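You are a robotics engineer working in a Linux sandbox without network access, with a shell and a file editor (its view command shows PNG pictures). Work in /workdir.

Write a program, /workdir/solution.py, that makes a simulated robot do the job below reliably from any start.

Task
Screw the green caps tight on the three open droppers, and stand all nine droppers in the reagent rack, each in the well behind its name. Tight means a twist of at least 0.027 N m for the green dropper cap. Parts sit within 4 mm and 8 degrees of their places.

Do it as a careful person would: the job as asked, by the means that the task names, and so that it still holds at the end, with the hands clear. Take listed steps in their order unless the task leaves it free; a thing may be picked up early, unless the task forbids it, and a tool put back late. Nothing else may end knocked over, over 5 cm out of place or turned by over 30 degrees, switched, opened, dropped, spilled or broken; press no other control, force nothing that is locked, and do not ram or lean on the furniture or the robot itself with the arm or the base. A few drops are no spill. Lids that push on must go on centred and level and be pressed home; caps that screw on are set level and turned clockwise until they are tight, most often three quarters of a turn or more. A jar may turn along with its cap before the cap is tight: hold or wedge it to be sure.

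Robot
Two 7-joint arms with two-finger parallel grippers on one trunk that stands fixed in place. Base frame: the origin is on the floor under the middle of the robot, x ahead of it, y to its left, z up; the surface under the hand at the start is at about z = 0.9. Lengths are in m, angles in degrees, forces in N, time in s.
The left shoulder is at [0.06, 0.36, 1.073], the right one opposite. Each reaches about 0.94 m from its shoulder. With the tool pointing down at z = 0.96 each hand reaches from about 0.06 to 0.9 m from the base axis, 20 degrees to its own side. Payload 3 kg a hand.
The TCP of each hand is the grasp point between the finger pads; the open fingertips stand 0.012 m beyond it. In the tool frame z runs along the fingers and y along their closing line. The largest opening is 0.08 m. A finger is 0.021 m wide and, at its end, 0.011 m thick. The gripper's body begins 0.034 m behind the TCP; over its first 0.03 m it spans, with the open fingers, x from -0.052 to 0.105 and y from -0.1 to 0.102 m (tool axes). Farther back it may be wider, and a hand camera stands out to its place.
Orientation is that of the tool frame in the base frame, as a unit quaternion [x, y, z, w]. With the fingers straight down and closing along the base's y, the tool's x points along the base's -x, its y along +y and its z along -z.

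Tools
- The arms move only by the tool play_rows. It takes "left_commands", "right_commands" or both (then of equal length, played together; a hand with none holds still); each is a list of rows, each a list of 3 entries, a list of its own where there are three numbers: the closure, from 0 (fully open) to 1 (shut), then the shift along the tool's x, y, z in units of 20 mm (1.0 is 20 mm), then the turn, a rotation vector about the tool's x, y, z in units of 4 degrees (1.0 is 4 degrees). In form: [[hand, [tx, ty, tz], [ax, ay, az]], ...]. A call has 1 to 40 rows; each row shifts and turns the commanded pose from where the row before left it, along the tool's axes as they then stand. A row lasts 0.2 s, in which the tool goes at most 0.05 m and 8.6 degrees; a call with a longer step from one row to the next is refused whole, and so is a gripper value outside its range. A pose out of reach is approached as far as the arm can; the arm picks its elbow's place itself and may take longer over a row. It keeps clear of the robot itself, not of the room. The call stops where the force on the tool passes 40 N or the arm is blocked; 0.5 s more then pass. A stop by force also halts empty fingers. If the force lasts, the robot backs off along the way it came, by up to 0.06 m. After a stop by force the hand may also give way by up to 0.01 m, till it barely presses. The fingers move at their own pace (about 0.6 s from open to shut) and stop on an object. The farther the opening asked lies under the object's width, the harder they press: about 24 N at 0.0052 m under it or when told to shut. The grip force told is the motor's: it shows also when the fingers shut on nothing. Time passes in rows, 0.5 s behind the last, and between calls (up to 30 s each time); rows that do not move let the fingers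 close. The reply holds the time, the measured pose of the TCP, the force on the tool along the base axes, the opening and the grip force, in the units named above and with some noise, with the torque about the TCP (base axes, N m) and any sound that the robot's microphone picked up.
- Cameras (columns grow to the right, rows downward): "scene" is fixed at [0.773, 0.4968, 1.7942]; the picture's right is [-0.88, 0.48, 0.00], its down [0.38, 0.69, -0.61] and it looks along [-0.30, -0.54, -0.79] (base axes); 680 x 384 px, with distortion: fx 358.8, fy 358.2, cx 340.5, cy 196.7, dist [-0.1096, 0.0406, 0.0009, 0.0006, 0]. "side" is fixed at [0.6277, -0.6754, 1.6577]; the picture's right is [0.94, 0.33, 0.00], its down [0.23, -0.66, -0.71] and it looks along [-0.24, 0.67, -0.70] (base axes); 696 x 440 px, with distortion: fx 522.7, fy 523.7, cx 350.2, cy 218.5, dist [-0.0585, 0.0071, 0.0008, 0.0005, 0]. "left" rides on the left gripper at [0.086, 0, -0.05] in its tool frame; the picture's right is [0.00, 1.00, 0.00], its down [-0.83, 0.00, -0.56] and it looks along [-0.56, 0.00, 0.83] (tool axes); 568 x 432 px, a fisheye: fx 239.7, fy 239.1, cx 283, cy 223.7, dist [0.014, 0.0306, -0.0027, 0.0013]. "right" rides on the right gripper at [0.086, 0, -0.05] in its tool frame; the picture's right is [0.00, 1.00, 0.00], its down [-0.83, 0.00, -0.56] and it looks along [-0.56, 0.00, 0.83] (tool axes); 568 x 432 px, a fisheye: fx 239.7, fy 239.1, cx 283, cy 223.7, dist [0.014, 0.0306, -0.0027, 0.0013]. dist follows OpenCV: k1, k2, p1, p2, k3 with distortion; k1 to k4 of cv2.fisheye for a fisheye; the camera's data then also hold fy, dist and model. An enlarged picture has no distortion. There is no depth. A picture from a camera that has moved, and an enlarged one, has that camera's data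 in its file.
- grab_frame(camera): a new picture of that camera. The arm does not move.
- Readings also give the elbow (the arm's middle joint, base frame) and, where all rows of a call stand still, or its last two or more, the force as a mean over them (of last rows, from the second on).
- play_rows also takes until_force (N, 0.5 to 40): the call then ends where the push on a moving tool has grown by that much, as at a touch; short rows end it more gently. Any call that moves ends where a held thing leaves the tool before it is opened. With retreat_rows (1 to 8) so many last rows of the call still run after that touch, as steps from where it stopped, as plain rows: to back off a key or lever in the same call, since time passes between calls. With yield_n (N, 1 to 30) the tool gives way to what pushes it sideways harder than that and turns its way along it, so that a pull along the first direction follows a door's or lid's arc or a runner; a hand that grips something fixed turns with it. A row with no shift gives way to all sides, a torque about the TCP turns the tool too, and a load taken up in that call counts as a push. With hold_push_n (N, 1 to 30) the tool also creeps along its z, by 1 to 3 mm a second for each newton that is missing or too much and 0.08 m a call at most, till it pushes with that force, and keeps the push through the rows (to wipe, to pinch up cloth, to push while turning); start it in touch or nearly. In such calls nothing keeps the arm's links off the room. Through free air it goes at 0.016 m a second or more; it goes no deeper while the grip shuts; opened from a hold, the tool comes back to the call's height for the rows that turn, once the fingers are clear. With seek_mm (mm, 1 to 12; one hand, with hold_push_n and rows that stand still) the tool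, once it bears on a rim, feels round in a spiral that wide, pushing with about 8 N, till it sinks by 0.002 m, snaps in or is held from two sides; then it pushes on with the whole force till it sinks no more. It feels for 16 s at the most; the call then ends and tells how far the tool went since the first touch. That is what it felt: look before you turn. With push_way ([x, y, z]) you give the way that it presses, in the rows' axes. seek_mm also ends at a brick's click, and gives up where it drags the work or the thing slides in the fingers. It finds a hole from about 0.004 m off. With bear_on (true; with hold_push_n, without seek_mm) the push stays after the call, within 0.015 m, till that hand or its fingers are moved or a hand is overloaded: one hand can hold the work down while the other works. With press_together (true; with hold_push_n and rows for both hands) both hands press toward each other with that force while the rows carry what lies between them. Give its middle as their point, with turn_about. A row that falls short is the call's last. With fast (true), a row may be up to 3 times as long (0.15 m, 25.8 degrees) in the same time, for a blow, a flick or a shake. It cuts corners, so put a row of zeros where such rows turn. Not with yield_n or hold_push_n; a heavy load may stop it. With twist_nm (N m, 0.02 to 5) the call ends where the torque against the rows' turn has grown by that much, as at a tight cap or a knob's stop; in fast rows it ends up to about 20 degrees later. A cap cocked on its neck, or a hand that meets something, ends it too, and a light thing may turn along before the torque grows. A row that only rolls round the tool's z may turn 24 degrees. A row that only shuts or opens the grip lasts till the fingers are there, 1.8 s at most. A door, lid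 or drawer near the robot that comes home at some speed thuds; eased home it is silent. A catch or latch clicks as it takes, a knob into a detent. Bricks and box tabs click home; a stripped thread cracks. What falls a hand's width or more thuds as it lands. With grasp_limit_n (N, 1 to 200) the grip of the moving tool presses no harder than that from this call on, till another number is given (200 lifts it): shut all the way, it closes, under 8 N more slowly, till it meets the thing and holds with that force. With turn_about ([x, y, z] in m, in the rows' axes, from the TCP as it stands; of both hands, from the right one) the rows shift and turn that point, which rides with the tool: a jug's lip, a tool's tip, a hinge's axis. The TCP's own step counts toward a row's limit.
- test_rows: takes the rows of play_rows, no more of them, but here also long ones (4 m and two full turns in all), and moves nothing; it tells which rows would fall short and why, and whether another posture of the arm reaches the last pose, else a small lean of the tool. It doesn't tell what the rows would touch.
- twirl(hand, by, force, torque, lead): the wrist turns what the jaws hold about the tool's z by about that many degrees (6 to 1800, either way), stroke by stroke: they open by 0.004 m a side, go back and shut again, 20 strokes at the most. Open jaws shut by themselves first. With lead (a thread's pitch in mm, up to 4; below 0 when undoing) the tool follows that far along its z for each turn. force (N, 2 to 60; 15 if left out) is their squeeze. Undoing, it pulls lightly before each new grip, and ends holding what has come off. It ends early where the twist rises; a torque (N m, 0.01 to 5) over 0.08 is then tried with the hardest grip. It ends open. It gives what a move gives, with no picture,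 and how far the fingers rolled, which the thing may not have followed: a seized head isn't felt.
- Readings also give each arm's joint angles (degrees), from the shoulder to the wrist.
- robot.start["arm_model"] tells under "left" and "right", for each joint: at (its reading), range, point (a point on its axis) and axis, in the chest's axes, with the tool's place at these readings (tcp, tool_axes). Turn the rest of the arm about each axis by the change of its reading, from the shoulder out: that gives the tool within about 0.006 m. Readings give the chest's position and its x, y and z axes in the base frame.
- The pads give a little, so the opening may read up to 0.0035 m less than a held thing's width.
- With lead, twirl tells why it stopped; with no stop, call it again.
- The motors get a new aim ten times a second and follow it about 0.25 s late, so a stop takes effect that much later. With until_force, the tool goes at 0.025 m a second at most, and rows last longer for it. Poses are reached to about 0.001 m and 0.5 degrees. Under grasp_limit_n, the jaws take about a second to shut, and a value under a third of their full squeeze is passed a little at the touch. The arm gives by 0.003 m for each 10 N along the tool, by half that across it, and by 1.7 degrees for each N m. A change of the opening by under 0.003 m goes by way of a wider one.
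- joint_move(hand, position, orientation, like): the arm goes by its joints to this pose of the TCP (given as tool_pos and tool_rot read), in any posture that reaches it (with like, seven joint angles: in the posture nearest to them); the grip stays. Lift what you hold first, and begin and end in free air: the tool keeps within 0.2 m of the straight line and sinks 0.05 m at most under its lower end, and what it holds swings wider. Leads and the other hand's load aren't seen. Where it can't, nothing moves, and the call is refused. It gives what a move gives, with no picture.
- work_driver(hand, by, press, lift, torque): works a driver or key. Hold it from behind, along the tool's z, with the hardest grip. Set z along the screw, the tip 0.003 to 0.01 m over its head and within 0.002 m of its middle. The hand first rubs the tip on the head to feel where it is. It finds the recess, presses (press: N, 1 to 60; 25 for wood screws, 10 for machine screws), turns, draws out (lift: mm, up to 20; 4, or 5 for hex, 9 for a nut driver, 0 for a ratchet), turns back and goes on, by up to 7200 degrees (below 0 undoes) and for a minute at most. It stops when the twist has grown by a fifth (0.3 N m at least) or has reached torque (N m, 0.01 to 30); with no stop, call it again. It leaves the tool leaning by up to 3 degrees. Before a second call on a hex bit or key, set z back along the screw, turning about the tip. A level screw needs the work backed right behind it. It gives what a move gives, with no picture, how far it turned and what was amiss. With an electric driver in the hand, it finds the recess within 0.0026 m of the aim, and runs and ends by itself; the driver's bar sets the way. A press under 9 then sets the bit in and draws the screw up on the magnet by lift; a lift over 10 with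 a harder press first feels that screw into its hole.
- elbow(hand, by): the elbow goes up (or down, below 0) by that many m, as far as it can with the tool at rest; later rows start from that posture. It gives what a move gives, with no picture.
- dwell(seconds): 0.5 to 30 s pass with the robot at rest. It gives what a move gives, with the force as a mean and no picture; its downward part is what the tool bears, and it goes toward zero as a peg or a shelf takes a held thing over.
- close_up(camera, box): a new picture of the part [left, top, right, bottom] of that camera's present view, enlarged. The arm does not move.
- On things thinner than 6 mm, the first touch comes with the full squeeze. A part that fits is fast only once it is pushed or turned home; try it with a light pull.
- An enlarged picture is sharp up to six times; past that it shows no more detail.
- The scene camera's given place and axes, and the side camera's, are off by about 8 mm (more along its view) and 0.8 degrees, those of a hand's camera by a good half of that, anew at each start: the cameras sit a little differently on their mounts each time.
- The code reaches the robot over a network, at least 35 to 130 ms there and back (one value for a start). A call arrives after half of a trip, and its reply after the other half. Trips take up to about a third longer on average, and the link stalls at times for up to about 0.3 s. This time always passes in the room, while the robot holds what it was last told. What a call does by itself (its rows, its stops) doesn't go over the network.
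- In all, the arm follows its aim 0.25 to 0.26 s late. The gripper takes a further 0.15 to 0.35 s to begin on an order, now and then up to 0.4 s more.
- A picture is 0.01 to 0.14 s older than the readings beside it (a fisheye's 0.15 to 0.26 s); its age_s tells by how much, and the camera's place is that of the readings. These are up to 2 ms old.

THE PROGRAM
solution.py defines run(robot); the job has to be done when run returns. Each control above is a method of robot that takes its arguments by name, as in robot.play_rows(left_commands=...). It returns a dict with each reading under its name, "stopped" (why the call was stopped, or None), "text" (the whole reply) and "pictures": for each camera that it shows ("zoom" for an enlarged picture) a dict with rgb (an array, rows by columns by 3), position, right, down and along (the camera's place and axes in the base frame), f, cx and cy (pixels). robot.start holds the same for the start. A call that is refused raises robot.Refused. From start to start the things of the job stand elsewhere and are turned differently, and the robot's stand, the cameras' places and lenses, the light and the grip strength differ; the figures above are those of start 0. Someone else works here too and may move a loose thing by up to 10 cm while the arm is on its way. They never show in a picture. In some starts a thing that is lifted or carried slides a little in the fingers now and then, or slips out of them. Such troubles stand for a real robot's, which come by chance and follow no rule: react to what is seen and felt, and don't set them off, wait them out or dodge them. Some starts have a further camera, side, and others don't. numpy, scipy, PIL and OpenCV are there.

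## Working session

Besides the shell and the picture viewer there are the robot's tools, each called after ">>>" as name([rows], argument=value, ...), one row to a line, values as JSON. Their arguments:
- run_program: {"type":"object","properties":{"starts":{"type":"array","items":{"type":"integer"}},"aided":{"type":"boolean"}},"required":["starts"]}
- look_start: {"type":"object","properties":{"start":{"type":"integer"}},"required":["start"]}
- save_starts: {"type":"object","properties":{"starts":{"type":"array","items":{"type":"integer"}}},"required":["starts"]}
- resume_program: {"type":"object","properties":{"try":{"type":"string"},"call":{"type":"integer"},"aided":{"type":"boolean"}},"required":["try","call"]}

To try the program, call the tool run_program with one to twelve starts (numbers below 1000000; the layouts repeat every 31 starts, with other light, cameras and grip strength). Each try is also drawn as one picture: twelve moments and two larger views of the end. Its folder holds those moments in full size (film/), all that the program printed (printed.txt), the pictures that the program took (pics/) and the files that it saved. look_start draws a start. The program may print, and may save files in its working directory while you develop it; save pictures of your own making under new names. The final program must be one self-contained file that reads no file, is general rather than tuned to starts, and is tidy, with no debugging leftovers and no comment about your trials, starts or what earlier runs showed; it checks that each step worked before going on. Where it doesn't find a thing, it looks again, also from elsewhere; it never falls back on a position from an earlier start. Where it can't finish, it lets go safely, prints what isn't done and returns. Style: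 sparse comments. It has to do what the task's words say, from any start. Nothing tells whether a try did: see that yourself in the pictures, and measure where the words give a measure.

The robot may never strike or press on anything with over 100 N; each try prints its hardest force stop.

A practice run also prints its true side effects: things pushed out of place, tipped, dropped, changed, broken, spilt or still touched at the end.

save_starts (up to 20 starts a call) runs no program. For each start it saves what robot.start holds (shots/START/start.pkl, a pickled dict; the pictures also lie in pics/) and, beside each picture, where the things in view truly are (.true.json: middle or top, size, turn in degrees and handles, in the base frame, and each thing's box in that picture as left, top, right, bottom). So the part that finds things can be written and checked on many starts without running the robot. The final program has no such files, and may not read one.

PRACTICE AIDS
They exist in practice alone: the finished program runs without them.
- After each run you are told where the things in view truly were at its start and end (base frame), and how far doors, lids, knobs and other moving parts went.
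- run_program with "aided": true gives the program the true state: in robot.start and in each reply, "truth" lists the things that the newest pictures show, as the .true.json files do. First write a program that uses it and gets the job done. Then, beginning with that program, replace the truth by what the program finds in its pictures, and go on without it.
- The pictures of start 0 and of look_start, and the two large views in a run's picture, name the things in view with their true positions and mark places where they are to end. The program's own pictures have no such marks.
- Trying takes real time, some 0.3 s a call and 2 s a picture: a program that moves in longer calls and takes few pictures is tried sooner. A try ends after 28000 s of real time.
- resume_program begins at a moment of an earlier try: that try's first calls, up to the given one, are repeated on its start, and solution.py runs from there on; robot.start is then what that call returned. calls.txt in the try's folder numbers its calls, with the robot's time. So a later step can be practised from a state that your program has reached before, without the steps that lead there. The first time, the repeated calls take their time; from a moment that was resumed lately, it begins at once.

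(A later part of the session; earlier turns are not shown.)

```bash
cd /workdir; cat src/p4*
```

```text
NAMES = {'THIOSULFATE': 'green', 'ALKALINITY DYE': 'green', 'ACID TITRANT': 'green',
         'DPD BUFFER': 'yellow', 'DPD DYE': 'yellow', 'PHENOL RED': 'red',
         'CALCIUM BUFFER': 'blue', 'CALCIUM DYE': 'blue', 'EDTA TITRANT': 'blue'}
HUES = {'green': (-0.68, 0.74, -0.06), 'yellow': (0.47, 0.34, -0.81),
        'blue': (-0.68, -0.04, 0.73), 'red': (0.82, -0.39, -0.42)}
BODY_RADIUS, CAP_RADIUS, RIM_HEIGHT = 0.0135, 0.0106, 0.0583
BODY = [('side', BODY_RADIUS, 0.008, BODY_RADIUS, 0.038), ('side', 0.012, 0.040, 0.012, 0.048),
        ('ring', BODY_RADIUS, 0.0411), ('ring', BODY_RADIUS, 0.0078)]
NECK = [('side', 0.0079, 0.059, 0.0079, 0.065), ('side', 0.0033, 0.0735, 0.0024, 0.0785),
        ('ring', 0.008, 0.0599), ('top', 0.008, 0.066), ('top', 0.002, 0.0802)]
LETTER_WIDTHS = {'I': 12, 'M': 56, 'E': 32, 'F': 31, 'L': 32, 'T': 37, 'A': 46, 'Y': 46, ' ': 12}


def cap_shape(rim):
    return [('side', CAP_RADIUS, rim + 0.002, CAP_RADIUS, rim + 0.024),
            ('ring' if rim else 'foot', CAP_RADIUS, rim + 0.0003), ('top', 0.0103, rim + 0.0263)]


def directions(*elevations):
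    """Unit vectors about 15 degrees apart."""
    return np.vstack([lifted(across * heading(np.linspace(0, 360, int(24 * across) + 1, endpoint=False)).T, up)
                      for across, up in heading(np.array(elevations)).T])


def poses_through(points, height, axes):
    """Bases and axes of all poses that have `height` at one of the points."""
    return (points[:, None] - height * axes).reshape(-1, 3), np.tile(axes, (len(points), 1))


def chroma(tones):
    return tones @ np.float32(np.eye(3) - 1 / 3)


def has_hue(tones, colour, least=0.3):
    along = tones @ np.float32(HUES[colour])
    return (along > least) & (along > 0.95 * length(chroma(tones)))


def lettering(text, width, height=None):
    """The text as it would be printed, dark on light."""
    parts = []
    for letter in text:
        canvas = np.zeros((120, 120), np.uint8)
        cv2.putText(canvas, '-' if letter == ' ' else letter, (10, 100), cv2.FONT_HERSHEY_SIMPLEX, 3, 255, 9)
        x, y, w, h = cv2.boundingRect(canvas)
        glyph = cv2.resize(canvas[y:y + h, x:x + w], (LETTER_WIDTHS.get(letter, 42), 81)) * (letter != ' ')
        parts.append(np.pad(glyph, ((0, 0), (2 if letter in 'AYT' else 7 if letter == 'I' else 5,) * 2)))
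    line = np.hstack(parts)[:, 4:-4].astype(np.float32)
    line = cv2.resize(line, (width, height or round(width * 81 / line.shape[1])), interpolation=cv2.INTER_AREA)
    return -band_pass(np.pad(line, 12), 1.0, 5)[10:-10, 10:-10]


def likeness(rgb, prints):
    image = band_pass(np.log(grey(rgb) + 10), 0.7, 5)
    return max(cv2.matchTemplate(image, print_, cv2.TM_CCOEFF_NORMED).max() for print_ in prints)


class Thing:
    """A loose 'cap', an 'open' dropper or a 'capped' one; `axis` points from its foot to its top."""
    # shape, height, radius, height of the usual grip
    KINDS = {'cap': (cap_shape(0), 0.027, CAP_RADIUS, 0.0185),
             'open': (BODY + NECK, 0.081, BODY_RADIUS, 0.05),
             'capped': (BODY + cap_shape(RIM_HEIGHT), 0.085, BODY_RADIUS, 0.069)}

    def __init__(self, kind, colour, base, axis=UP):
        self.colour, self.base, self.axis = colour, base, axis
        self.name, self.side, self.tight, self.score = None, 0.0, colour != 'green', 0.0
        self.become(kind)

    def become(self, kind):
        self.kind = kind
        self.shape, self.height, self.radius, self.grip_height = self.KINDS[kind]

    def __str__(self):
        noun = 'cap' if self.kind == 'cap' else f'{self.kind} dropper'
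        return f'{(self.name or self.colour).lower()} {noun} at ({self.middle[0]:.3f}, {self.middle[1]:.3f})'

    @property
    def plumb(self):
        return abs(self.axis[2]) > 0.99

    @property
    def standing(self):
        return self.axis[2] > 0.99

    @property
    def middle(self):
        return self.point(self.height / 2)

    @property
    def level(self):
        return abs(self.axis[2]) < 0.1

    def point(self, height):
        return self.base + height * self.axis

    def spine(self):
        return self.base + np.outer(np.linspace(0.008, self.height - 0.008, 7), self.axis)

    def grip(self, height):
        """Where the TCP goes to take it at that height; the fingertips stay above what it rests on."""
        point = self.point(height)
        return at(point, max(point[2], self.rims()[:, 2].min() + 0.0185))

    def opening(self, height, skew):
        width = 2 * CAP_RADIUS if self.kind == 'cap' or height > 0.06 else 0.026
        cos, sin = heading(abs(skew))
        return (width + 0.021 * sin) / cos + 0.012

    def grips(self):
        """Heights and skews at which the fingers can take it; in closing they turn it by the skew."""
        if self.plumb:
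            return [(self.grip_height, 0), (self.grip_height + 0.005, 0)]
        end = 0.055 if self.kind == 'open' else self.height
        return [(height, skew) for height in (self.grip_height, 0.045, 0.03, 0.014) for skew in (0, -20, 20, -40, 40)
                if height <= self.grip_height and 0.0006 * abs(skew) <= min(height, end - height)]

    def rims(self):
        """Points round its foot and round its top."""
        across = unit(np.cross(self.axis, [0.6, 0.8, 0] if self.plumb else UP))
        ring = self.radius * heading(np.arange(0, 360, 45)).T @ [across, np.cross(self.axis, across)]
        return np.vstack([self.base + ring, self.point(self.height) + ring])

    def distance(self, xy):
        """From its axis, as seen from above."""
        span = self.height * self.axis[:2]
        share = np.clip((xy - self.base[:2]) @ span / (span @ span + 1e-9), 0, 1)
        return length(xy - self.base[:2] - share[..., None] * span)

    def locate(self, views, within=0.005):
        self.base, self.axis, self.score = fit(views, self.shape, self.base, self.axis, [(within, 0, 0), (0, within, 0)],
                                               [] if self.plumb else [0.17 * UP], self.height / 2)

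    def try_poses(self, views, bases, axes):
        scores = match(views, self.shape, bases, axes, 0.003)
        self.base, self.axis, self.score = bases[np.argmax(scores)], axes[np.argmax(scores)], scores.max()

    def tones(self, view, points):
        return np.log(view.sample(view.rgb, points) + 8.0) - np.median(np.log(view.rgb[::4, ::4] + 8.0), (0, 1))

    def coloured(self, view):
        """How much of the cap's place shows the cap's colour."""
        return has_hue(self.tones(view, self.point(self.height - 0.0135) + 0.0047 * lattice((1, 1, 1))), self.colour).mean()

    def hollow(self, view):
        """How unevenly lit the end of a cap looks that faces the view; its closed top is even."""
        rim = self.rims().reshape(2, -1, 3)[int((view.eye - self.middle) @ self.axis > 0)]
        disc = rim.mean(0) + np.multiply.outer((0.2, 0.5, 0.8), rim - rim.mean(0))
        return np.ptp(np.percentile(self.tones(view, disc)[..., 1], (10, 90)))

    def flip(self):
        self.base, self.axis = self.point(self.height), -self.axis

    def surface(self, heights, azimuths):
        rings = BODY_RADIUS * heading(azimuths).T
        return self.base + lifted(np.broadcast_to(rings, (len(heights),) + rings.shape), heights[:, None])

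    def read(self, view, names):
        """The name that the label shows to this view, if it is beyond doubt."""
        facing = bearing(view.eye - self.base)
        label = view.sample(view.rgb, self.surface(np.arange(0.0365, 0.0245, -0.00015), facing + np.arange(-85, 85, 0.637)))
        scores = sorted((likeness(label, [lettering(name, width) for width in (134, 137, 140, 143)]), name) for name in names)
        print('DBG read', [(round(float(s), 2), n) for s, n in scores])
        return scores[-1][1] if scores[-1][0] > max([0.55] + [score + 0.17 for score, _ in scores[:-1]]) else None

    def label_side(self, views):
        """The azimuth of the label's coloured band, and how well that fits the views."""
        azimuths = np.arange(0, 360, 4.0)
        marks, weights = np.zeros(len(azimuths)), np.zeros(len(azimuths))
        for view in views:
            weight = np.maximum(heading(azimuths).T @ unit((view.eye - self.base)[:2]) - 0.4, 0)
            band, paper = (np.log(view.sample(view.rgb, self.surface(np.array(heights), azimuths)) + 8.0)
                           for heights in ((0.0352, 0.0372, 0.0392), (0.009, 0.014, 0.028)))
            tint = chroma(band.mean(0) - paper.mean(0)) @ np.float32(HUES[self.colour])
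            marks += weight * np.clip(tint, 0, 0.25)
            weights += weight
        marks /= weights + 0.2
        within = abs(wrap(azimuths - azimuths[:, None])) < 70
        fits = ndimage.gaussian_filter1d(within @ marks / within.sum(1) - ~within @ marks / (~within).sum(1), 3, mode='wrap')
        return azimuths[np.argmax(fits)], fits.max()


class Rack:
    """The rack's own x points from the names to their wells."""
    TOP, FLOOR, SIZE = 0.93, 0.907, np.array([0.132, 0.292])
    WELLS = np.array([(0.042, 0.057 * (2 - k)) for k in range(5)] + [(-0.020, 0.057 * (1.5 - k)) for k in range(4)])
    LABEL, LABEL_SIZE = np.array([-0.0323, 0]), np.array([0.0194, 0.0526])

    def __init__(self, centre, angle):
        self.centre, self.angle = centre, angle
        self.names = None

    def points(self, local, turn=0.0):
        angle = self.angle + turn
        return lifted(self.centre + local @ np.array([heading(angle), heading(angle + 90)]), self.TOP)

    def covers(self, xy, margin):
        local = (xy - self.centre) @ np.array([heading(self.angle), heading(self.angle + 90)]).T
        return (abs(local) < self.SIZE / 2 + margin).all(-1)

    def bears(self, bases, axes):
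        """In which poses a dropper rests on the rack or the counter without being inside them."""
        points = bases + np.multiply.outer((0.0, 0.04, 0.08), axes)
        bottoms = points[..., 2] - 0.012 * length(axes[:, :2])
        tops = np.where(self.covers(points[..., :2], 0), self.TOP, TABLE)
        in_well = length(points[..., None, :2] - self.points(self.WELLS)[:, :2]).min(-1) < 0.01
        floors = np.where(in_well & (axes[:, 2] > 0.7), self.FLOOR, tops)
        return ((bottoms - floors).min(0) > -0.004) & ((bottoms - tops).min(0) < 0.006)

    def register(self, views, step, reach, turns):
        """Moves the rack onto its white labels in the pictures; tells how well they match."""
        local = grid(-self.SIZE / 2 - reach, self.SIZE / 2 + reach, step)
        edge = round(reach / step)
        offsets = local[edge:-edge, edge:-edge, None] - self.WELLS - self.LABEL
        model = np.clip((self.LABEL_SIZE / 2 - abs(offsets)) / step + 0.5, 0, 1).prod(-1).sum(-1).astype(np.float32)
        scores = []
        for turn in turns:
            points = self.points(local, turn)
            plans = [np.where(view.shows(points), view.sample(view.rgb, points).min(-1), np.nan) for view in views]
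            plan = median(np.array(plans, np.float32))
            low, high = np.nanpercentile(plan, (35, 92)) if np.isfinite(plan).any() else (0, 0)
            plan = np.nan_to_num(np.clip((plan - low) / (high - low + 1) * 2 - 0.5, 0, 1), nan=0.2).astype(np.float32)
            scores.append(cv2.matchTemplate(band_pass(plan, 1, 5), band_pass(model, 1, 5), cv2.TM_CCOEFF_NORMED))
        scores = np.array(scores)
        index, *shift = peak_offset(scores, summit(scores))
        self.angle += np.interp(index, np.arange(len(turns)), turns)
        self.centre = self.points((np.array(shift) - edge) * step)[:2]
        return scores.max()

    def well(self, name):
        return self.points(self.WELLS[self.names.index(name)])

    def read(self, view, index):
        """How well each name matches the label before this well."""
        local = self.WELLS[index] + self.LABEL - grid((-0.0115, -0.028), (0.0115, 0.028), 0.0003)
        label = view.sample(view.rgb, self.points(local))
        scores = []
        for name in NAMES:
            words = name.split()
            lines = [label] if len(words) == 1 else [label[:45], label[-45:]]
            sizes = [[(min(round(len(word) * height * aspect), 160), height) for height in (13, 15, 17, 19)
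                      for aspect in (0.88, 0.94, 1.0, 1.06, 1.12)] for word in words]
            scores.append(np.mean([likeness(line, [lettering(word, *size) for size in options])
                                   for line, word, options in zip(lines, words, sizes)]))
        return scores
```

```bash
cd /workdir; cat src/p5*
```

```text
CELL = 0.002
CELLS = grid(*AREA, CELL)


def local_mean(image, weights, sigma):
    def smooth(part):
        small = cv2.resize(part.astype(np.float32), None, fx=0.25, fy=0.25, interpolation=cv2.INTER_AREA)
        return cv2.resize(blur(small, sigma / 4), part.shape[1::-1])
    return smooth(np.nan_to_num(image) * weights[..., None]) / (smooth(weights)[..., None] + 1e-4)


def median(stack):
    """The median along the first axis of all that isn't NaN."""
    count = (~np.isnan(stack)).sum(0, keepdims=True)
    ordered = np.sort(stack, 0)
    return sum(np.take_along_axis(ordered, k, 0)[0] for k in ((count - 1) // 2, count // 2)) / 2


def cell_of(xy):
    index = np.clip(np.round((np.asarray(xy)[..., :2] - AREA[0]) / CELL), 0, np.array(CELLS.shape[:2]) - 1).astype(int)
    return index[..., 0], index[..., 1]


def peaks(image, least, apart):
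    tops = (image == ndimage.maximum_filter(image, int(2 * apart / CELL) + 1)) & (image > least)
    labels, count = ndimage.label(tops, np.ones((3, 3)))
    return [AREA[0] + CELL * np.array(c) for c in ndimage.center_of_mass(tops, labels, range(1, count + 1))]


def large(mask, area):
    labels = ndimage.label(mask)[0]
    return mask & (np.bincount(labels.ravel())[labels] * CELL ** 2 > area)


def distance_to(mask):
    return ndimage.distance_transform_edt(~mask) * CELL if mask.any() else np.ones(mask.shape)


class Survey:
    """What many views tell together: where the counter is bare, and what stands on it."""

    def __init__(self, views):
        self.views = views
        ground = lifted(CELLS, TABLE)
        self.seen = np.array([view.shows(ground) & (length(CELLS - view.eye[:2]) < 0.55) for view in views])
        self.tones = np.array([blur(np.log(view.sample(blur(view.rgb, 0.5), ground) + 8), 0.8) for view in views])
        self.tones[~self.seen] = np.nan
        for tones, seen in zip(self.tones, self.seen):
            tones -= np.median(tones[seen][::7], 0)
        for _ in range(2):
            plan = median(self.tones)
            for tones, seen in zip(self.tones, self.seen):
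                tones -= np.median((tones - plan)[seen][::7], 0)
                tones -= local_mean(tones - plan, abs(tones - plan).max(-1) < 0.15, 20)
        self.plan = plan = np.nan_to_num(median(self.tones))
        change = np.array([blur(np.minimum(abs(c.mean(-1)) + 2 * abs(chroma(c)).max(-1), 0.4), 0.7)
                           for c in np.nan_to_num(self.tones - plan)])
        count = self.seen.sum(0)
        flat = (((change < 0.07) & self.seen).sum(0) > 0.35 * count) & (count >= 3) & (abs(chroma(plan)).max(-1) < 0.12)
        light = (plan - local_mean(plan, flat & (abs(plan.mean(-1)) < 0.25), 40)).mean(-1)
        self.paper = ndimage.binary_fill_holes(large(flat & (light > 0.25), 0.01))
        self.ground = flat & (light > -0.45) & ((light < 0.16) | (distance_to(self.paper) < 0.007))
        self.ground = ndimage.binary_opening(self.ground, iterations=2)
        self.filled = np.where(self.ground, np.clip((change - 0.05) / 0.1, 0, 1), 1)
        self.hues = {colour: has_hue(np.nan_to_num(self.tones), colour) for colour in HUES}
        self.dark = distance_to(large(ndimage.binary_opening(light < -0.5, iterations=3), 0.002)) < 0.01
        self.dark = ndimage.binary_fill_holes(self.dark)
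        self.broad = large(distance_to(distance_to(self.ground) > 0.026) < 0.028, 0.012)
        self.telling = self.seen & ~self.broad
        self.taken = np.zeros_like(self.broad)

    def count(self, marks, z):
        """Sums what the views have marked on the counter along their rays through the level z."""
        total = 0
        for view, mark in zip(self.views, marks):
            scale = (view.eye[2] - TABLE) / (view.eye[2] - z)
            i, j = (view.eye[:2] - AREA[0]) / CELL * (1 - scale)
            total = total + cv2.warpAffine(mark.astype(np.float32), np.array([[scale, 0, j], [0, scale, i]]),
                                           mark.shape[1::-1], flags=cv2.INTER_LINEAR | cv2.WARP_INVERSE_MAP)
        return total

    def hue_share(self, colour, z):
        return self.count(self.hues[colour], z) / np.maximum(self.count(self.seen, z), 3)

    def solid_share(self, z):
        rays = self.count(self.telling, z)
        return (self.count(self.filled * self.telling, z) + 0.69 * np.maximum(3 - rays, 0)) / np.maximum(rays, 3)

    def explain(self, thing):
        """Rays that meet a known thing tell nothing of others."""
        self.taken |= thing.distance(CELLS) < 0.02
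        for view, telling in zip(self.views, self.telling):
            ball = thing.radius * 1.25 * unit(np.indices((3, 3, 2)).reshape(3, -1).T - [1, 1, 0.5])
            points = np.vstack([thing.point(height) + ball for height in (0.004, thing.height - 0.006)])
            shadow = view.eye + (points - view.eye) * (view.eye[2] - TABLE) / (view.eye[2] - points[:, 2:])
            corners = cv2.convexHull(((shadow[:, :2] - AREA[0]) / CELL)[:, ::-1].round().astype(np.int32))
            cv2.fillConvexPoly(telling.view(np.uint8), corners, 0)

    def nearest(self, point, count):
        views = [view for view in self.views if view.shows(point + np.outer([-0.04, 0.04], UP)).all()]
        return sorted(views, key=lambda view: length(view.eye - point))[:count]

    def heights(self):
        levels = np.arange(TABLE + 0.005, 1.09, 0.005)
        sums = np.cumsum([self.solid_share(z) - 0.68 for z in levels], 0)
        heights = np.where((sums.max(0) > 0.3) | self.broad, levels[sums.argmax(0)], TABLE)
        heights[self.taken] = TABLE
        # Low fringes round the known things are their shadows.
        sure = large((heights > TABLE) & (distance_to(self.taken) > np.where(heights > 0.955, 0.012, 0.03)), 0.0002)
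        heights[distance_to(sure) > 0.012] = TABLE
        # Even colour stops the rays without being tall: so the sponge, dark things and the floor beyond the edge.
        sponge = ndimage.binary_opening(self.plan @ np.float32([-0.3, 1, -0.7]) > 0.16, np.ones((7, 7)))
        sponge = distance_to(large(sponge, 0.004))
        heights = np.where(sponge < 0.025, np.where(sponge < 0.003, 0.936, TABLE), heights)
        heights[(distance_to(self.taken) < 0.03) & ~large(heights > TABLE, 0.0002)] = TABLE
        tall = (heights > 1.04) & (distance_to(self.dark) > 0.015) & (CELLS[..., 0] > AREA[0][0] + 0.13)
        tall = ndimage.binary_opening(tall, iterations=4)
        return np.where(distance_to(tall) < 0.008, heights, np.minimum(heights, 0.996))

    def rack(self):
        blue = ndimage.binary_closing(self.hue_share('blue', Rack.TOP) > 0.4, iterations=8)
        labels, count = ndimage.label(large(blue, 0.012))
        best, best_score = None, 0.35
        for label in range(1, count + 1):
            centre, sides, angle = cv2.minAreaRect(CELLS[labels == label].astype(np.float32))
            views = self.nearest(at(centre, Rack.TOP), 3)
            for flip in (0, 180) if views else ():
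                rack = Rack(np.array(centre), angle + 90 * (sides[0] > sides[1]) + flip)
                score = rack.register(views, 0.002, 0.04, np.arange(-10, 11, 2))
                if score > best_score:
                    best, best_score = rack, score
                    rack.register(views, 0.001, 0.005, np.arange(-2, 2.1, 0.5))
        return best

    def floor(self, xy):
        return at(xy, TABLE + 0.001 * self.paper[cell_of(xy)])

    def standing(self, kind, colour, marks, least):
        """Things of this kind fitted to the peaks of the marks."""
        for xy in peaks(marks, least, 0.015):
            thing = Thing(kind, colour, self.floor(xy))
            views = self.nearest(thing.point(0.04), 6)
            if len(views) > 2:
                thing.locate(views)
                thing.score *= marks[cell_of(xy)]
                yield thing

    def capped_droppers(self, colour):
        marks = blur(self.hue_share(colour, 0.972), 2) * ~self.broad
        return [thing for thing in self.standing('capped', colour, marks, 0.6) if thing.score > 0.4]

    def caps(self):
        found = []
        for xy in peaks(blur(self.hue_share('green', 0.912), 2) * ~self.taken, 0.6, 0.015):
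            views = self.nearest(at(xy, 0.93), 8)
            if len(views) > 1:
                upright, lying = Thing('cap', 'green', self.floor(xy)), Thing('cap', 'green', None)
                upright.locate(views)
                middles = self.floor(xy) + CAP_RADIUS * UP + 0.003 * lattice((1, 1, 0))
                lying.try_poses(views, *poses_through(middles, 0.0135, directions(0)[:13]))
                lying.locate(views, 0.002)
                if np.median([upright.hollow(view) for view in views[:5]]) > 0.35:
                    upright.flip()
                found.append(max(upright, lying, key=lambda thing: thing.score))
        return [thing for thing in found if thing.score > 0.45]

    def open_droppers(self):
        body = blur(np.mean([self.solid_share(z) for z in (0.92, 0.935, 0.95, 0.96)], 0), 2.5)
        above = blur(self.solid_share(0.99), 4)
        found = list(self.standing('open', 'green', body * ~(self.broad | self.dark | self.taken), 0.75))
        for thing in found:
            around = body[cell_of(thing.base[:2] + 0.026 * heading(np.arange(0, 360, 10)).T)]
            band = thing.label_side(self.nearest(thing.point(0.04), 12))[1]
            thing.score += (2 * min(band, 0.05) - 0.4 * max(above[cell_of(thing.base)] - 0.4, 0)
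                            - 0.5 * max(np.median(around) - 0.5, 0))
        return [thing for thing in found if thing.score > 0.35]

    def solid_body(self, thing):
        points = [thing.point(height) for height in (0.01, 0.025, 0.04)]
        return np.mean([blur(self.solid_share(point[2]), 1.5)[cell_of(point)] for point in points])

    def fallen_open(self, free):
        """Open droppers that lie in the free area."""
        solid = blur(self.solid_share(TABLE + BODY_RADIUS) * free, 1.5)
        found = []
        for xy in peaks(blur(solid, 4) * ~(self.taken | self.broad), 0.8, 0.025):
            thing, views = Thing('open', 'green', None), self.nearest(at(xy, 0.93), 6)
            bases, axes = poses_through(self.floor(xy) + BODY_RADIUS * UP + 0.003 * lattice((5, 5, 0)), 0.028, directions(0))
            filled = np.mean([solid[cell_of(bases + height * axes + side * np.cross(axes, UP))] for height, side in
                              ((0.004, -0.008), (0.004, 0.008), (0.042, -0.008), (0.042, 0.008), (0.055, 0), (0.064, 0))], 0)
            if len(views) > 2:
                thing.try_poses(views, bases[filled > filled.max() - 0.1], axes[filled > filled.max() - 0.1])
                thing.locate(views, 0.002)
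                thing.score += filled.max() - 0.85
                print('DBG fallen', thing, round(filled.max(), 2), round(thing.score, 2), round(bearing(thing.axis)))
                found.append(thing)
        return [thing for thing in found if thing.score > 0.28]

    def strays(self, colour, rack, free):
        """Capped droppers in the free area in any pose: lying, leaning, on the rack or in a well."""
        marked = self.hues[colour]
        if colour == 'blue':
            # The caps are of a stronger blue than the rack's top, and lighter than its shady parts.
            top = np.median(self.plan[rack.covers(CELLS, 0) & has_hue(self.plan, colour)], 0)
            tones = np.nan_to_num(self.tones)
            marked = has_hue(tones, colour, top @ HUES[colour] + 0.08) & (tones[..., 2] > top[2] - 0.15)
        levels = np.arange(0.912, 1.005, 0.005)
        marks = np.array([blur(self.count(marked, z) / np.maximum(self.count(self.seen, z), 3), 2.5) for z in levels])
        found = []
        for xy in peaks(marks.max(0) * free, 0.5, 0.015):
            column = marks[(slice(None), *cell_of(xy))]
            cap = at(xy, np.median(levels[column > column.max() - 0.05]))
            thing, views = Thing('capped', colour, None), self.nearest(cap, 6)
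            bases, axes = poses_through(cap + lattice((1, 1, 2)) * [0.003, 0.003, 0.004], 0.0715, directions(*range(-30, 91, 15)))
            resting = rack.bears(bases, axes)
            if len(views) > 2 and resting.any():
                thing.try_poses(views, bases[resting], axes[resting])
                self.refine(thing, views, rack)
                print('DBG stray', thing, round(column.max(), 2), round(thing.score, 2), round(self.solid_body(thing), 2), thing.middle[2].round(3), thing.axis.round(2), rack.bears(thing.base[None], thing.axis[None])) if thing.score > 0.45 else 0
                if thing.score > 0.45 and self.solid_body(thing) > 0.6 and rack.bears(thing.base[None], thing.axis[None]).all():
                    thing.score *= column.max() * (0.85 if 0.1 < abs(thing.axis[2]) < 0.99 else 1)
                    found.append(thing)
        return [thing for thing in found if thing.score > 0.3]

    def refine(self, thing, views, rack):
        """Finds the exact pose of a dropper; one that is about upright or level rests on what is under it."""
        for _ in range(2):
            across = unit(np.cross(thing.axis, UP + [0.001, 0, 0]))
            for tilt in (across, np.cross(thing.axis, across)):
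                thing.base, thing.axis, _ = fit(views, thing.shape, thing.base, thing.axis,
                                                [0.003 * thing.axis, 0.002 * np.cross(tilt, thing.axis)], [0.15 * tilt], 0.05)
        middle, floors = thing.middle, np.array([TABLE, Rack.TOP, Rack.FLOOR] if rack.covers(thing.middle[:2], 0) else [TABLE])
        if thing.standing:
            thing.base, thing.axis = at(middle, floors[np.argmin(abs(floors - thing.base[2]))]), UP
        elif abs(thing.axis[2]) < 0.08:
            thing.axis = unit(at(thing.axis, 0))
            thing.base = at(middle, max(middle[2], TABLE + BODY_RADIUS)) - thing.height / 2 * thing.axis
        thing.locate(views, 0.002)

    def shows_racked(self, thing):
        """Whether the dropper's cap is in its place, and its well doesn't look like a dark hole."""
        well, circle = at(thing.base, Rack.TOP), lifted(heading(np.arange(0, 360, 15)).T, 0.0)
        views = self.nearest(well, 4)
        depths = [np.log(np.median(view.sample(view.rgb[..., 2].copy(), well + 0.0175 * circle)) + 8.0)
                  - np.log(np.percentile(view.sample(view.rgb.max(-1), well + 0.009 * circle), 80) + 8.0) for view in views]
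        print('DBG racked', thing, np.round(depths, 2), np.round([thing.coloured(view) for view in views], 2))
        return bool(views) and np.median(depths) < 0.35 and np.median([thing.coloured(view) for view in views]) > 0.5

    def accept(self, candidates, count):
        chosen = []
        for thing in sorted(candidates, key=lambda thing: -thing.score):
            if len(chosen) < count and not self.taken[cell_of(thing.middle)]:
                self.explain(thing)
                chosen.append(thing)
        return chosen

    def things(self, rack, racked, free):
        """The loose caps and droppers, given the racked ones; fallen ones are sought in the free area."""
        def missing(colour):
            return list(NAMES.values()).count(colour) - sum(thing.colour == colour for thing in racked + droppers)

        droppers, caps, upright = [], [], []
        for colour in HUES:
            droppers += self.accept(self.capped_droppers(colour), missing(colour))
        if missing('green'):
            caps = self.accept(self.caps(), missing('green'))
            upright = self.open_droppers()
            droppers += self.accept([thing for thing in upright if free[cell_of(thing.base)]], missing('green'))
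        for thing in racked + droppers:
            free = free & (thing.distance(CELLS) > 0.017)
        for colour in sorted(HUES, key='green'.__eq__):
            if missing(colour) and free.any():
                fallen = self.strays(colour, rack, free) + (self.fallen_open(free) if colour == 'green' else [])
                droppers += self.accept(fallen, missing(colour))
        droppers += self.accept(upright, missing('green'))
        for thing in racked + [thing for thing in droppers if thing.standing]:
            thing.side = thing.label_side(self.nearest(thing.point(0.04), 12))[0]
        capped = [thing.point(0.0715) for thing in droppers if thing.kind == 'capped']
        return droppers + [cap for cap in caps if all(length(cap.middle - point) > 0.012 for point in capped)]
```

```bash
cd /workdir; cat src/p6*; cat dev/drop2.py; cat dev/spy.py
```

```text
def attitude(yaw, pitch):
    """Tool axes: the camera lies opposite `yaw`, and the fingers lean toward it by `pitch`."""
    return (Rotation.from_euler('ZY', [yaw, -pitch], degrees=True) * Rotation.from_quat([0, 1, 0, 0])).as_matrix()


@functools.lru_cache(None)
def gripper_points(millimetres):
    """Points that fill the gripper at this opening, in the tool's axes."""
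    half = millimetres / 2000
    boxes = [((-0.0105, half, -0.008), (0.0105, half + 0.015, 0.012)),
             ((-0.0105, half, -0.02), (0.0105, half + 0.021, -0.008)),
             ((-0.0105, half, -0.03), (0.0105, half + 0.026, -0.02)),
             ((-0.0105, half, -0.034), (0.0105, half + 0.045, -0.03)),
             ((-0.031, 0, -0.10), (0.031, 0.103, -0.034)), ((-0.053, 0, -0.10), (-0.03, 0.016, -0.045)),
             ((0.074, 0, -0.10), (0.109, 0.022, -0.049)), ((0.03, 0, -0.10), (0.074, 0.022, -0.068)),
             ((-0.044, 0, -0.2), (0.044, 0.044, -0.10))]
    points = np.vstack([np.stack(np.meshgrid(*[np.linspace(a, b, int((b - a) / 0.014) + 2) for a, b in zip(*box)]), -1)
                        .reshape(-1, 3) for box in boxes])
    return np.vstack([points, points * [1, -1, 1]])


def ease(count):
    steps = np.minimum(np.minimum(np.arange(1, count + 1), np.arange(count, 0, -1)) - 0.5, 2)
    return np.cumsum(steps) / steps.sum()


class Arm:
    REACH, FOLD, WRIST, FLANGE, OPENING = 0.706, 0.22, 0.088, 0.207, 0.08
    BALL = 0.062 * unit(lattice((2, 2, 2)))

    def __init__(self, link, hand):
        self.link, self.hand = link, hand
        self.side = 1 if hand == 'left' else -1
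        self.shoulder = np.add(link.reading['chest position'], link.robot.start['arm_model'][hand]['point'][0])
        self.mount = np.zeros(9)
        self.closure = 0.0
        self.parking = np.array([0.36, 0.56 * self.side, 1.24]), 0.0, 0.0

    def read(self, name):
        return self.link.reading[f'{self.hand}_{name}']

    @property
    def position(self):
        return np.array(self.read('tool_pos'), float)

    @property
    def axes(self):
        return Rotation.from_quat(self.read('tool_rot')).as_matrix()

    @property
    def yaw(self):
        return bearing(self.axes[:, 1]) - 90

    @property
    def pitch(self):
        return np.degrees(np.arctan2(self.axes[:2, 2] @ heading(self.yaw), -self.axes[2, 2]))

    @property
    def width(self):
        return self.read('gripper_width')

    def roll(self, position, yaw):
        """The wrist's turn, counted through the range that it has."""
        middle = -45 * self.side
        return middle + wrap(yaw - bearing(position[:2] - self.shoulder[:2]) - middle)

    def yaw_for(self, position, roll):
        return bearing(position[:2] - self.shoulder[:2]) + roll

    def wrist(self, position, axes):
        back = (self.shoulder - position) @ axes
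        return position + axes @ at(self.WRIST * unit(back[:2]), -self.FLANGE)

    def bulk(self, position, axes, opening):
        """Points that fill the hand and the wrist."""
        return np.vstack([position + gripper_points(round(1000 * opening)) @ axes.T, self.wrist(position, axes) + self.BALL])

    def slack(self, position, yaw, pitch=0.0):
        """By how many metres the pose is within reach."""
        axes = attitude(yaw, pitch)
        span = length(self.wrist(position, axes) - self.shoulder)
        turns = (bearing((self.shoulder - position) @ axes), self.roll(position, yaw))
        return min(self.REACH - span, span - self.FOLD, *((150 - abs(wrap(turn + 45 * self.side))) * 0.001 for turn in turns))

    def within_reach(self, position, yaw, pitch):
        """The pose, drawn toward the shoulder by as much as it is too far."""
        excess = max(length(self.wrist(position, attitude(yaw, pitch)) - self.shoulder) - self.REACH, 0)
        return position + 1.1 * excess * unit(at(self.shoulder - position, 0)), yaw, pitch

    def path(self, position, yaw, pitch, shares):
        start, here = self.position, (self.roll(self.position, self.yaw), self.pitch)
        there = (self.roll(position, yaw), pitch)
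        for share in shares:
            point = start + share * (position - start)
            roll, lean = np.add(here, share * np.subtract(there, here))
            yield point, attitude(self.yaw_for(point, roll), lean)

    def reaches(self, position, yaw, pitch):
        """Asks the robot whether the joints allow coming down to the pose."""
        poses = [*self.path(position + 0.1 * UP, yaw, pitch, np.arange(1, 31) / 30), (position, attitude(yaw, pitch))]
        reply = self.link.call('test_rows', **{self.hand + '_commands': self.rows(poses)})
        print('DBG reaches', position.round(3), yaw, round(pitch), reply['text'][:230].replace('\n', ' '))
        return 'would fall short' not in reply['text']

    def rows_needed(self, position, yaw, pitch, step, turn):
        swing = abs(self.roll(position, yaw) - self.roll(self.position, self.yaw))
        swing += abs(wrap(self.yaw_for(position, 0) - self.yaw_for(self.position, 0)))
        return max(length(position - self.position) / step, np.hypot(swing, pitch - self.pitch) / turn)

    def rows(self, poses):
        rows, point, axes = [], self.position, self.axes
        for next_point, next_axes in poses:
            turn = Rotation.from_matrix(axes.T @ next_axes).as_rotvec(degrees=True)
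            rows.append(self.row((next_point - point) @ axes, turn))
            point, axes = next_point, next_axes
        return rows

    def row(self, shift=(0, 0, 0), turn=(0, 0, 0)):
        return [self.closure, [float(v) / 0.02 for v in shift], [float(v) / 4 for v in turn]]

    def play(self, rows, **options):
        return self.link.call('play_rows', **{self.hand + '_commands': rows}, **options)

    def shift(self, offset, step=0.02, **options):
        """A straight move that keeps the tool's axes; tells why it was stopped, if it was."""
        count = int(np.clip(np.ceil(length(offset) / step), 1, 39))
        return self.play([self.row(np.asarray(offset) @ self.axes / count)] * count + [self.row()], **options)['stopped']

    def settle(self, position, yaw, pitch, tolerance=0.001):
        """Trims the pose till it is as asked."""
        for _ in range(6):
            miss = length(position - self.position)
            skew = np.hypot(wrap(yaw - self.yaw), np.degrees(Rotation.from_matrix(self.axes.T @ attitude(self.yaw, pitch)).magnitude()))
            if miss < tolerance and skew < 1.0:
                return
            count = int(max(miss / 0.01, skew / 5)) + 1
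            rows = self.rows(self.path(position, yaw, pitch, np.arange(1, count + 1) / count))
            if self.play(rows + [self.row()] * 2)['stopped']:
                break
        print('DBG settle', tolerance, (position - self.position).round(4), round(skew, 2))
        if length(position - self.position) > tolerance + 0.002 or skew > 4:
            raise Trouble(f'the {self.hand} hand does not reach its place')

    def lower(self, z, step=0.005, force=3.0):
        """Goes straight down to z; tells whether it met something on the way."""
        return self.position[2] > z and bool(self.shift(UP * (z - self.position[2]), step, until_force=force))

    def unwind(self):
        """Round trips wind the shoulder's joints toward their limits; this turns them back, in the parking pose."""
        if max(abs(self.read('joint angles')[joint]) for joint in (0, 2)) > 45:
            self.link.call('joint_move', hand=self.hand, position=self.parking[0].tolist(), orientation=[0, 1, 0, 0],
                           like=[0, -38, 0, 127, 0, 90, 0])

    def open_to(self, width):
        self.closure = float(np.clip(1 - width / self.OPENING, 0, 1))
        self.play([self.row()])

    def close_slowly(self):
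        rows = []
        for width in np.arange(self.width - 0.004, 0.02, -0.004):
            self.closure = float(1 - width / self.OPENING)
            rows.append(self.row())
        self.play(rows + [self.row()])

    def view(self):
        return View(self.link.call('grab_frame', camera=self.hand)['pictures'][self.hand], self.mount)

    def eye(self):
        """Where the camera points now, without taking a picture."""
        picture = dict(self.link.robot.start['pictures'][self.hand])
        start = self.link.robot.start
        turn = self.axes @ Rotation.from_quat(start[self.hand + '_tool_rot']).as_matrix().T
        picture['position'] = self.position + turn @ np.subtract(picture['position'], start[self.hand + '_tool_pos'])
        picture.update({name: turn @ picture[name] for name in ('right', 'down', 'along')})
        return View(picture, self.mount)

    def zoom(self, point, radius):
        """An enlarged picture of a ball round the point."""
        eye = self.eye()
        half = max(eye.focal[0] * radius / length(point - eye.eye), 36)
        size = np.array(eye.rgb.shape[1::-1])
        middle = np.clip(eye.project(point), half, size - half)
        box = [int(v) for v in (*(middle - half), *(middle + half))]
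        return View(self.link.call('close_up', camera=self.hand, box=box)['pictures']['zoom'], self.mount)


class Link:
    """The robot's controls and its latest readings."""

    def __init__(self, robot):
        self.robot, self.reading = robot, robot.start
        self.arms = [Arm(self, hand) for hand in HANDS]

    def call(self, name, **arguments):
        try:
            reply = getattr(self.robot, name)(**arguments)
        except self.robot.Refused as refusal:
            raise Trouble(f'{name} was refused: {refusal}') from None
        if 'left_tool_pos' in reply:
            self.reading = reply
        return reply

    def move(self, goals, step=0.06, turn=15.0):
        """Free moves of one or both arms, {arm: (position, yaw, pitch)}."""
        count = int(np.ceil(max(arm.rows_needed(*goal, step, turn) for arm, goal in goals.items()))) + 2
        rows = {arm.hand + '_commands': arm.rows(arm.path(*goal, ease(count))) + [arm.row()] * 2
                for arm, goal in goals.items()}
        for first in range(0, count, 38):
            last = first + (40 if first + 38 >= count else 38)
            reply = self.call('play_rows', fast=True, **{name: part[first:last] for name, part in rows.items()})
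            if reply['stopped']:
                raise Trouble(f'a move was stopped: {reply["stopped"]}')
def _drop(job, place, rng, share=None):
    hold = job.hold; arm = hold.arm
    yaw = job.yaw_at(place, arm.yaw) or arm.yaw
    move = job.link.move
    class Done(Exception): pass
    def cut(goals, **k):
        goal = goals.get(arm)
        if goal is not None and length(goal[0][:2] - arm.position[:2]) > 0.03:
            s = float(np.clip(rng.uniform(-0.5, 1.1), 0.0, 0.98)) if share is None else share
            n = int(np.ceil(arm.rows_needed(*goal, 0.04, 15))) + 2
            rows = arm.rows(arm.path(*goal, ease(n)))[:36]
            for r in rows[max(int(s * len(rows)) - 1, 0):]: r[0] = 1 - (arm.width + 0.008) / 0.08
            arm.play(rows + [[rows[-1][0], [0, 0, 0], [0, 0, 0]]] * 3, fast=True)
            print('DBG INJECTED DROP', hold.thing, round(s, 2))
            raise Done
        return move(goals, **k)
    job.link.move = cut
    try:
        job.hover(arm, *hold.pose(place, yaw))
    except Done: pass
    finally: del job.link.move
    job.hold = None; job.stale = True
    arm.open_to(0.035)

def _recover(job, label):
    t0, s0 = job.link.reading['time_s'], job.surveys
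    def missing(): return job.expected - len(job.racked) - sum(not job.astray(t) for t in job.things)
    def step():
        if not job.tidy_up(job.things): raise Trouble('nothing to be seen or got at')
    job.pursue(step, missing)
    ok = missing() <= 0
    print('RESULT', label, 'ok' if ok else 'FAILED', job.surveys - s0, round(job.link.reading['time_s'] - t0))
    job.results.append(label[0:4] + (str(job.surveys - s0) if ok else 'X'))
    if not ok: job.expected -= missing()

def run(robot):
    rng = np.random.default_rng(int(abs(robot.start['left_tool_pos'][0] * 1e4 + robot.start['right_tool_pos'][1] * 1e6)) + SEED)
    job = Job(robot); job.PATIENCE = 6; job.results = []; job.expected = 12
    job.survey()
    job.rack.names = ['CALCIUM BUFFER', 'CALCIUM DYE', 'EDTA TITRANT', 'DPD BUFFER', 'DPD DYE', 'PHENOL RED', 'THIOSULFATE', 'ALKALINITY DYE', 'ACID TITRANT']
    def name(t):
        t.name = t.name or next(n for n in NAMES if NAMES[n] == t.colour and n not in job.racked and all(o.name != n for o in job.things))
    for kind in PLAN:
        try:
            base = {'rack': 'capped', 'wall': 'capped', 'wal2': 'capped', 'flip': 'cap'}.get(kind, kind)
            pool = [t for t in job.of_kind(base) if job.grasp_for(t, (), *(([job.rack_arm()], [0]) if base == 'capped' else ()))]
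            if not pool: continue
            if kind in ('wall', 'wal2'):
                t = pool[0]; arm = job.rack_arm(); job.grasp(t, job.grasp_for(t, (), [arm], [0]))
                job.hold.pitch = -38; room = job.room.gauge([t])
                opts = [job.hold.pose(at(job.rack.points(np.array([0.066 + 0.0155, y])), TABLE + 0.002), job.rack.angle + s) for y in rng.permutation(np.arange(-0.12, 0.13, 0.01)) for s in (90, -90)]
                pose = next(p for p in opts if room(arm, *p, 0.03) > -0.03 and abs(p[0][1] - job.rack.centre[1]) < 0.1)
                job.hover(arm, *pose); job.descend(arm, *pose); job.hold = None; arm.open_to(0.03); t.axis = at(-heading(pose[1]), 0); t.base = at(t.base, 0.9135); t.tight = True
                print('DBG INJECTED wall', t); job.stale = True
                if kind == 'wal2':
                    for o in [o for o in job.of_kind('capped') if o.colour == 'blue' and job.grasp_for(o, (), [arm], [0])]:
                        name(o); job.grasp(o, job.grasp_for(o, (), [arm], [0])); job.insert(o)
                _recover(job, kind); continue
            if kind == 'flip':
                hollow = Thing.hollow
                def wrong(self, view):
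                    if view.fisheye is not None: return hollow(self, view)
                    Thing.hollow = hollow
                    return 0.3 - hollow(self, view)
                Thing.hollow = wrong
            if kind == 'rack': pool = [t for t in pool if t.colour == 'blue'] or pool
            t = pool[rng.integers(min(len(pool), 3))]
            if kind in ('capped', 'rack'):
                name(t); job.grasp(t, job.grasp_for(t, (), [job.rack_arm()], [0]))
                if kind == 'rack':
                    job.insert(t); continue
                _drop(job, job.rack.well(t.name), rng)
            else:
                job.grasp(t, job.grasp_for(t))
                _drop(job, at(WORKPLACE if t.base[0] > 0.55 else (0.68, 0.15), TABLE + 0.097 * (kind == 'cap')), rng)
        except Trouble as e:
            print('setup', e); job.stale = True; job.make_safe()
        _recover(job, kind)
    job.park()
    print(*job.results)
SEED = 1
PLAN = ['wal2', 'flip']
import json, pickle, time, builtins
_run = run
_log = open('log.txt', 'w', buffering=1)
_now = [0.0, 0]
def print(*a):
    builtins.print(f'{_now[0]:.0f}/{_now[1]}', *a, file=_log)
    if not str(a[0]).startswith('DBG'): _said.append(f'{_now[0]:.0f} ' + ' '.join(map(str, a))[:110])
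_said = []
def run(robot):
    seen = []
    call = Link.call
    def spy(self, name, **a):
        _now[1] += 1
        r = call(self, name, **a)
        _now[0] = self.reading['time_s']
        if r.get('truth'): seen.append((_now[1], _now[0], r['truth']))
        if 'heard' in r.get('text', ''): print('DBG', [l for l in r['text'].splitlines() if 'heard' in l], self.arms[0].position.round(3), self.arms[1].position.round(3))
        if r.get('stopped') and 'left the tool' in r['stopped']: print('DBG left', a.get('until_force'), self.arms[0].position.round(3), self.arms[1].position.round(3))
        return r
    Link.call = spy
    survey = Job.survey
    def logged(self):
        print('DBG survey begins', self.surveys)
        try: survey(self)
        finally: pickle.dump({a.hand: a.mount for a in self.arms}, open('mount.pkl', 'wb'))
        print('DBG survey', list(self.racked), [f'{t} {t.score:.2f}' + (' T' if t.tight and t.colour == 'green' else '') + ('' if t.standing else f' {t.axis.round(2)}') for t in self.things])
    Job.survey = logged
    t0 = time.time()
    try: _run(robot)
    finally:
        json.dump(seen, open('truth.json', 'w'))
        builtins.print('\n'.join(_said[-1:]), '| real', round(time.time() - t0), 'cpu', round(time.process_time()))
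```

```bash
cd /workdir; ls -t dev | head -40; cat dev/lib.py | head -40; ls runs/025_start50; cat runs/025_start50/printed.txt; head -c 1500 runs/025_start50/calls.txt; grep -n "DBG" src/* | cut -c1-150; df -h /workdir | tail -1; free -m
```

```text
drop2.py
t55.py
t54.py
rec.sh
ed.py
t53.py
samp.py
t52.py
cache4.py
spy.py
drop.py
t51.py
cache3.py
e13.py
e12.py
t50.py
t31.py
t45.py
t44.py
t43.py
t35.py
t42.py
t41.py
t40.py
lib.py
e11.py
held.py
t34.py
tr.py
lg.sh
t33.py
t32.py
cache2.py
t30.py
e10.py
t26.py
cache.py
t25.py
t24.py
t23.py
import glob, json, os, sys, pickle, time
import numpy as np, cv2
from PIL import Image
def build(parts=None):
    files = sorted(glob.glob('/workdir/src/p*.py'))
    if parts: files = [f for f in files if os.path.basename(f)[:2] in parts]
    return ''.join(open(f).read() for f in files)
def load(parts=None):
    import types
    m = types.ModuleType('sol'); sys.modules['sol'] = m
    src = build(parts); open('/workdir/tmp/_sol.py', 'w').write(src)
    exec(compile(src, '/workdir/tmp/_sol.py', 'exec'), m.__dict__)
    return m
def pic(path):
    d = json.load(open(path.replace('.png', '.json')))
    d['rgb'] = np.array(Image.open(path).convert('RGB'))
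    return d
def save(name, rgb, scale=1):
    rgb = np.clip(rgb, 0, 255).astype(np.uint8)
    if scale != 1: rgb = cv2.resize(rgb, None, fx=scale, fy=scale, interpolation=cv2.INTER_NEAREST if scale >= 2 else cv2.INTER_AREA)
    Image.fromarray(rgb).save(name)
def survey(S, st):
    run = '011' if st in (1, 3, 12, 15) else '012'
    M = pickle.load(open('/workdir/tmp/mounts.pkl', 'rb'))
    V = [S.View(pic(f), M[st, h]) for h in S.HANDS for f in sorted(glob.glob(f'/workdir/runs/{run}_start{st}/pics/*_{h}.png'))[1:]]
    T = json.load(open(f'/workdir/runs/{run}_start{st}/truth.json'))
    return V, T
SETS = (0, 1, 3, 5, 9, 12, 15, 18, 22, 27)
SETS14 = (2,4,6,7,8,10,11,13,14,16,17)
def survey14(S, st):
    d = f'/workdir/runs/014_start{st}'
    M = pickle.load(open(d + '/mount.pkl', 'rb'))
    V = [S.View(pic(f), M[h]) for h in S.HANDS for f in sorted(glob.glob(f'{d}/pics/*_{h}.png'))[1:10]]
    return V, json.load(open(d + '/truth.json'))
def anysurvey(S, st):
    return survey14(S, st) if st in SETS14 else survey(S, st)
class FakeLink:
    def __init__(s, S):
        start = pickle.load(open(sorted(glob.glob('/workdir/shots/*/start.pkl'))[0], 'rb'))
        class R: pass
calls.txt
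film.png
log.txt
mount.pkl
printed.txt
solution.py
truth.json
1099 The three green caps are tight, and all nine droppers stand in their wells. | real 2873 cpu 273
1 2.1 s play_rows
2 4.5 s play_rows
3 4.6 s grab_frame
4 4.7 s grab_frame
5 7.4 s play_rows
6 7.5 s grab_frame
7 7.7 s grab_frame
8 10.1 s play_rows
9 10.2 s grab_frame
10 10.3 s grab_frame
11 13.1 s play_rows
12 13.2 s grab_frame
13 13.3 s grab_frame
14 16.0 s play_rows
15 16.1 s grab_frame
16 16.2 s grab_frame
17 19.4 s play_rows
18 19.5 s grab_frame
19 19.6 s grab_frame
20 22.3 s play_rows
21 22.4 s grab_frame
22 22.5 s grab_frame
23 25.0 s play_rows
24 25.1 s grab_frame
25 25.3 s grab_frame
26 27.5 s play_rows
27 27.6 s grab_frame
28 27.7 s grab_frame
29 31.1 s play_rows
30 60.8 s joint_move
31 94.2 s play_rows
32 96.2 s play_rows
33 97.6 s play_rows
34 97.7 s close_up
35 99.2 s play_rows
36 102.1 s play_rows
37 103.3 s play_rows
38 105.7 s play_rows
39 107.9 s play_rows
40 110.5 s play_rows
41 112.5 s play_rows
42 112.5 s close_up
43 113.8 s play_rows
44 115.6 s play_rows
45 116.9 s play_rows
46 118.0 s play_rows
47 121.3 s play_rows
48 124.2 s play_rows
49 125.8 s play_rows
50 126.8 s play_rows
51 126.9 s close_up
52 128.2 s play_rows
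53 129.9 s play_rows
54 131.9 s play_rows
55 133.3 s play_rows
56 135.3 s play_rows
57 137.5 s play_rows
58 140.7 s play_rows
59 140.8 s close_up
60 144.0 s play_rows
61 144.0 s close_up
62 146.4 s play_rows
63 146.5 s close_up
64 149.1 s play_rows
65 150.3 s play_rows
66 151.5 s play_rows
67 152.7 s play_rows
68 153.9 s play_rows
69 155.1 s play_rows
70 156.3 s play_rows
71 159.9 s play_rows
72 161.1 s play_rows
73 163.1 s play_rows
74 16src/p2_calib.py:68:    print('DBG calib', len(gaps) // 2, np.median(abs(gaps)).round(3), (mount * np.repeat([1000, 57.3], 3)).round(2))
src/p4_things.py:165:        print('DBG read', [(round(float(s), 2), n) for s, n in scores])
src/p5_survey.py:197:                print('DBG fallen', thing, round(filled.max(), 2), round(thing.score, 2), round(bearing(thing.axis)))
src/p5_survey.py:221:                print('DBG stray', thing, round(column.max(), 2), round(thing.score, 2), round(self.solid_body(thing), 2), thing.
src/p5_survey.py:248:        print('DBG racked', thing, np.round(depths, 2), np.round([thing.coloured(view) for view in views], 2))
src/p6_arm.py:104:        print('DBG reaches', position.round(3), yaw, round(pitch), reply['text'][:230].replace('\n', ' '))
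src/p6_arm.py:142:        print('DBG settle', tolerance, (position - self.position).round(4), round(skew, 2))
src/p8_hands.py:137:        print('DBG inspect', thing, ((thing.middle - before) * 1000).round(1), round(thing.score, 2), round(thing.coloured(view), 
src/p8_hands.py:148:        print('DBG held', thing, 'slide', round((base - thing.base) @ thing.axis * 1000, 1), round(score, 2), round(arm.width, 4))
src/p8_hands.py:154:            print('DBG   tilt', round(np.degrees(length(axis - thing.axis)), 1), round(tilted, 2))
src/p8_hands.py:188:        print('DBG grasp', thing, arm.hand, *np.round(pose[1:], 3), thing.axis.round(2), np.round(arm.read('joint angles'))[[0, 2]
src/p8_hands.py:201:        print('DBG   width', round(arm.width, 4), ((arm.position - point) @ arm.axes * 1000).round(1))
src/p8_hands.py:237:        print('DBG stroke', thing, arm.hand, *np.round(pose[1:], 3), thing.axis.round(2), way.round(2))
src/p8_hands.py:246:        print('DBG   touch', ((arm.position - point) * 1000).round(1), arm.read('wrist_force'))
src/p8_hands.py:248:        print('DBG   after', ((arm.position - point) * 1000).round(1), arm.read('wrist_force'))
src/p8_hands.py:304:        print('DBG set down', touched, thing.base.round(4), thing.axis.round(2), round(yaw), round(self.hold.pitch))
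src/p9_job.py:85:            print('DBG examine', thing, round(bearing(thing.axis)), round(yaw), round(thing.score, 2), round(thing.hollow(view), 2), 
src/p9_job.py:131:                print('DBG seat', touched, (before * 1000).round(1), (rim * 1000).round(1), arm.read('wrist_force'), round(self.hold
src/p9_job.py:144:        print('DBG twist', round(turned), stopped and stopped[:60], arm.position.round(4), arm.read('wrist_force'), arm.read('wrist_
src/p9_job.py:167:        print('DBG tight', round(total), stops, round(gap * 1000, 1))
src/p9_job.py:216:        print('DBG rack', names, scores[wells, names].round(2), np.sort(scores)[:, -2].round(2))
src/p9_job.py:244:            print('DBG side', round(thing.side), round(tried[-1]), side, round(band, 3))
src/p9_job.py:255:        print('DBG register', round(score, 2), ((rack.well(thing.name) - before) * 1000).round(1), round(yaw - rack.angle))
src/p9_job.py:261:        print('DBG insert', touched, ((self.hold.now().base - at(rack.well(thing.name), TABLE)) * 1000).round(1), arm.read('wrist_fo
src/p9_job.py:266:            print('DBG seek', reply['stopped'], ((self.hold.now().base - at(rack.well(thing.name), TABLE)) * 1000).round(1), arm.rea
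/dev/vda        252G  2.0G   80G   3% /
               total        used        free      shared  buff/cache   available
Mem:            3987         221        3846          13          85        3765
Swap:              0           0           0
```

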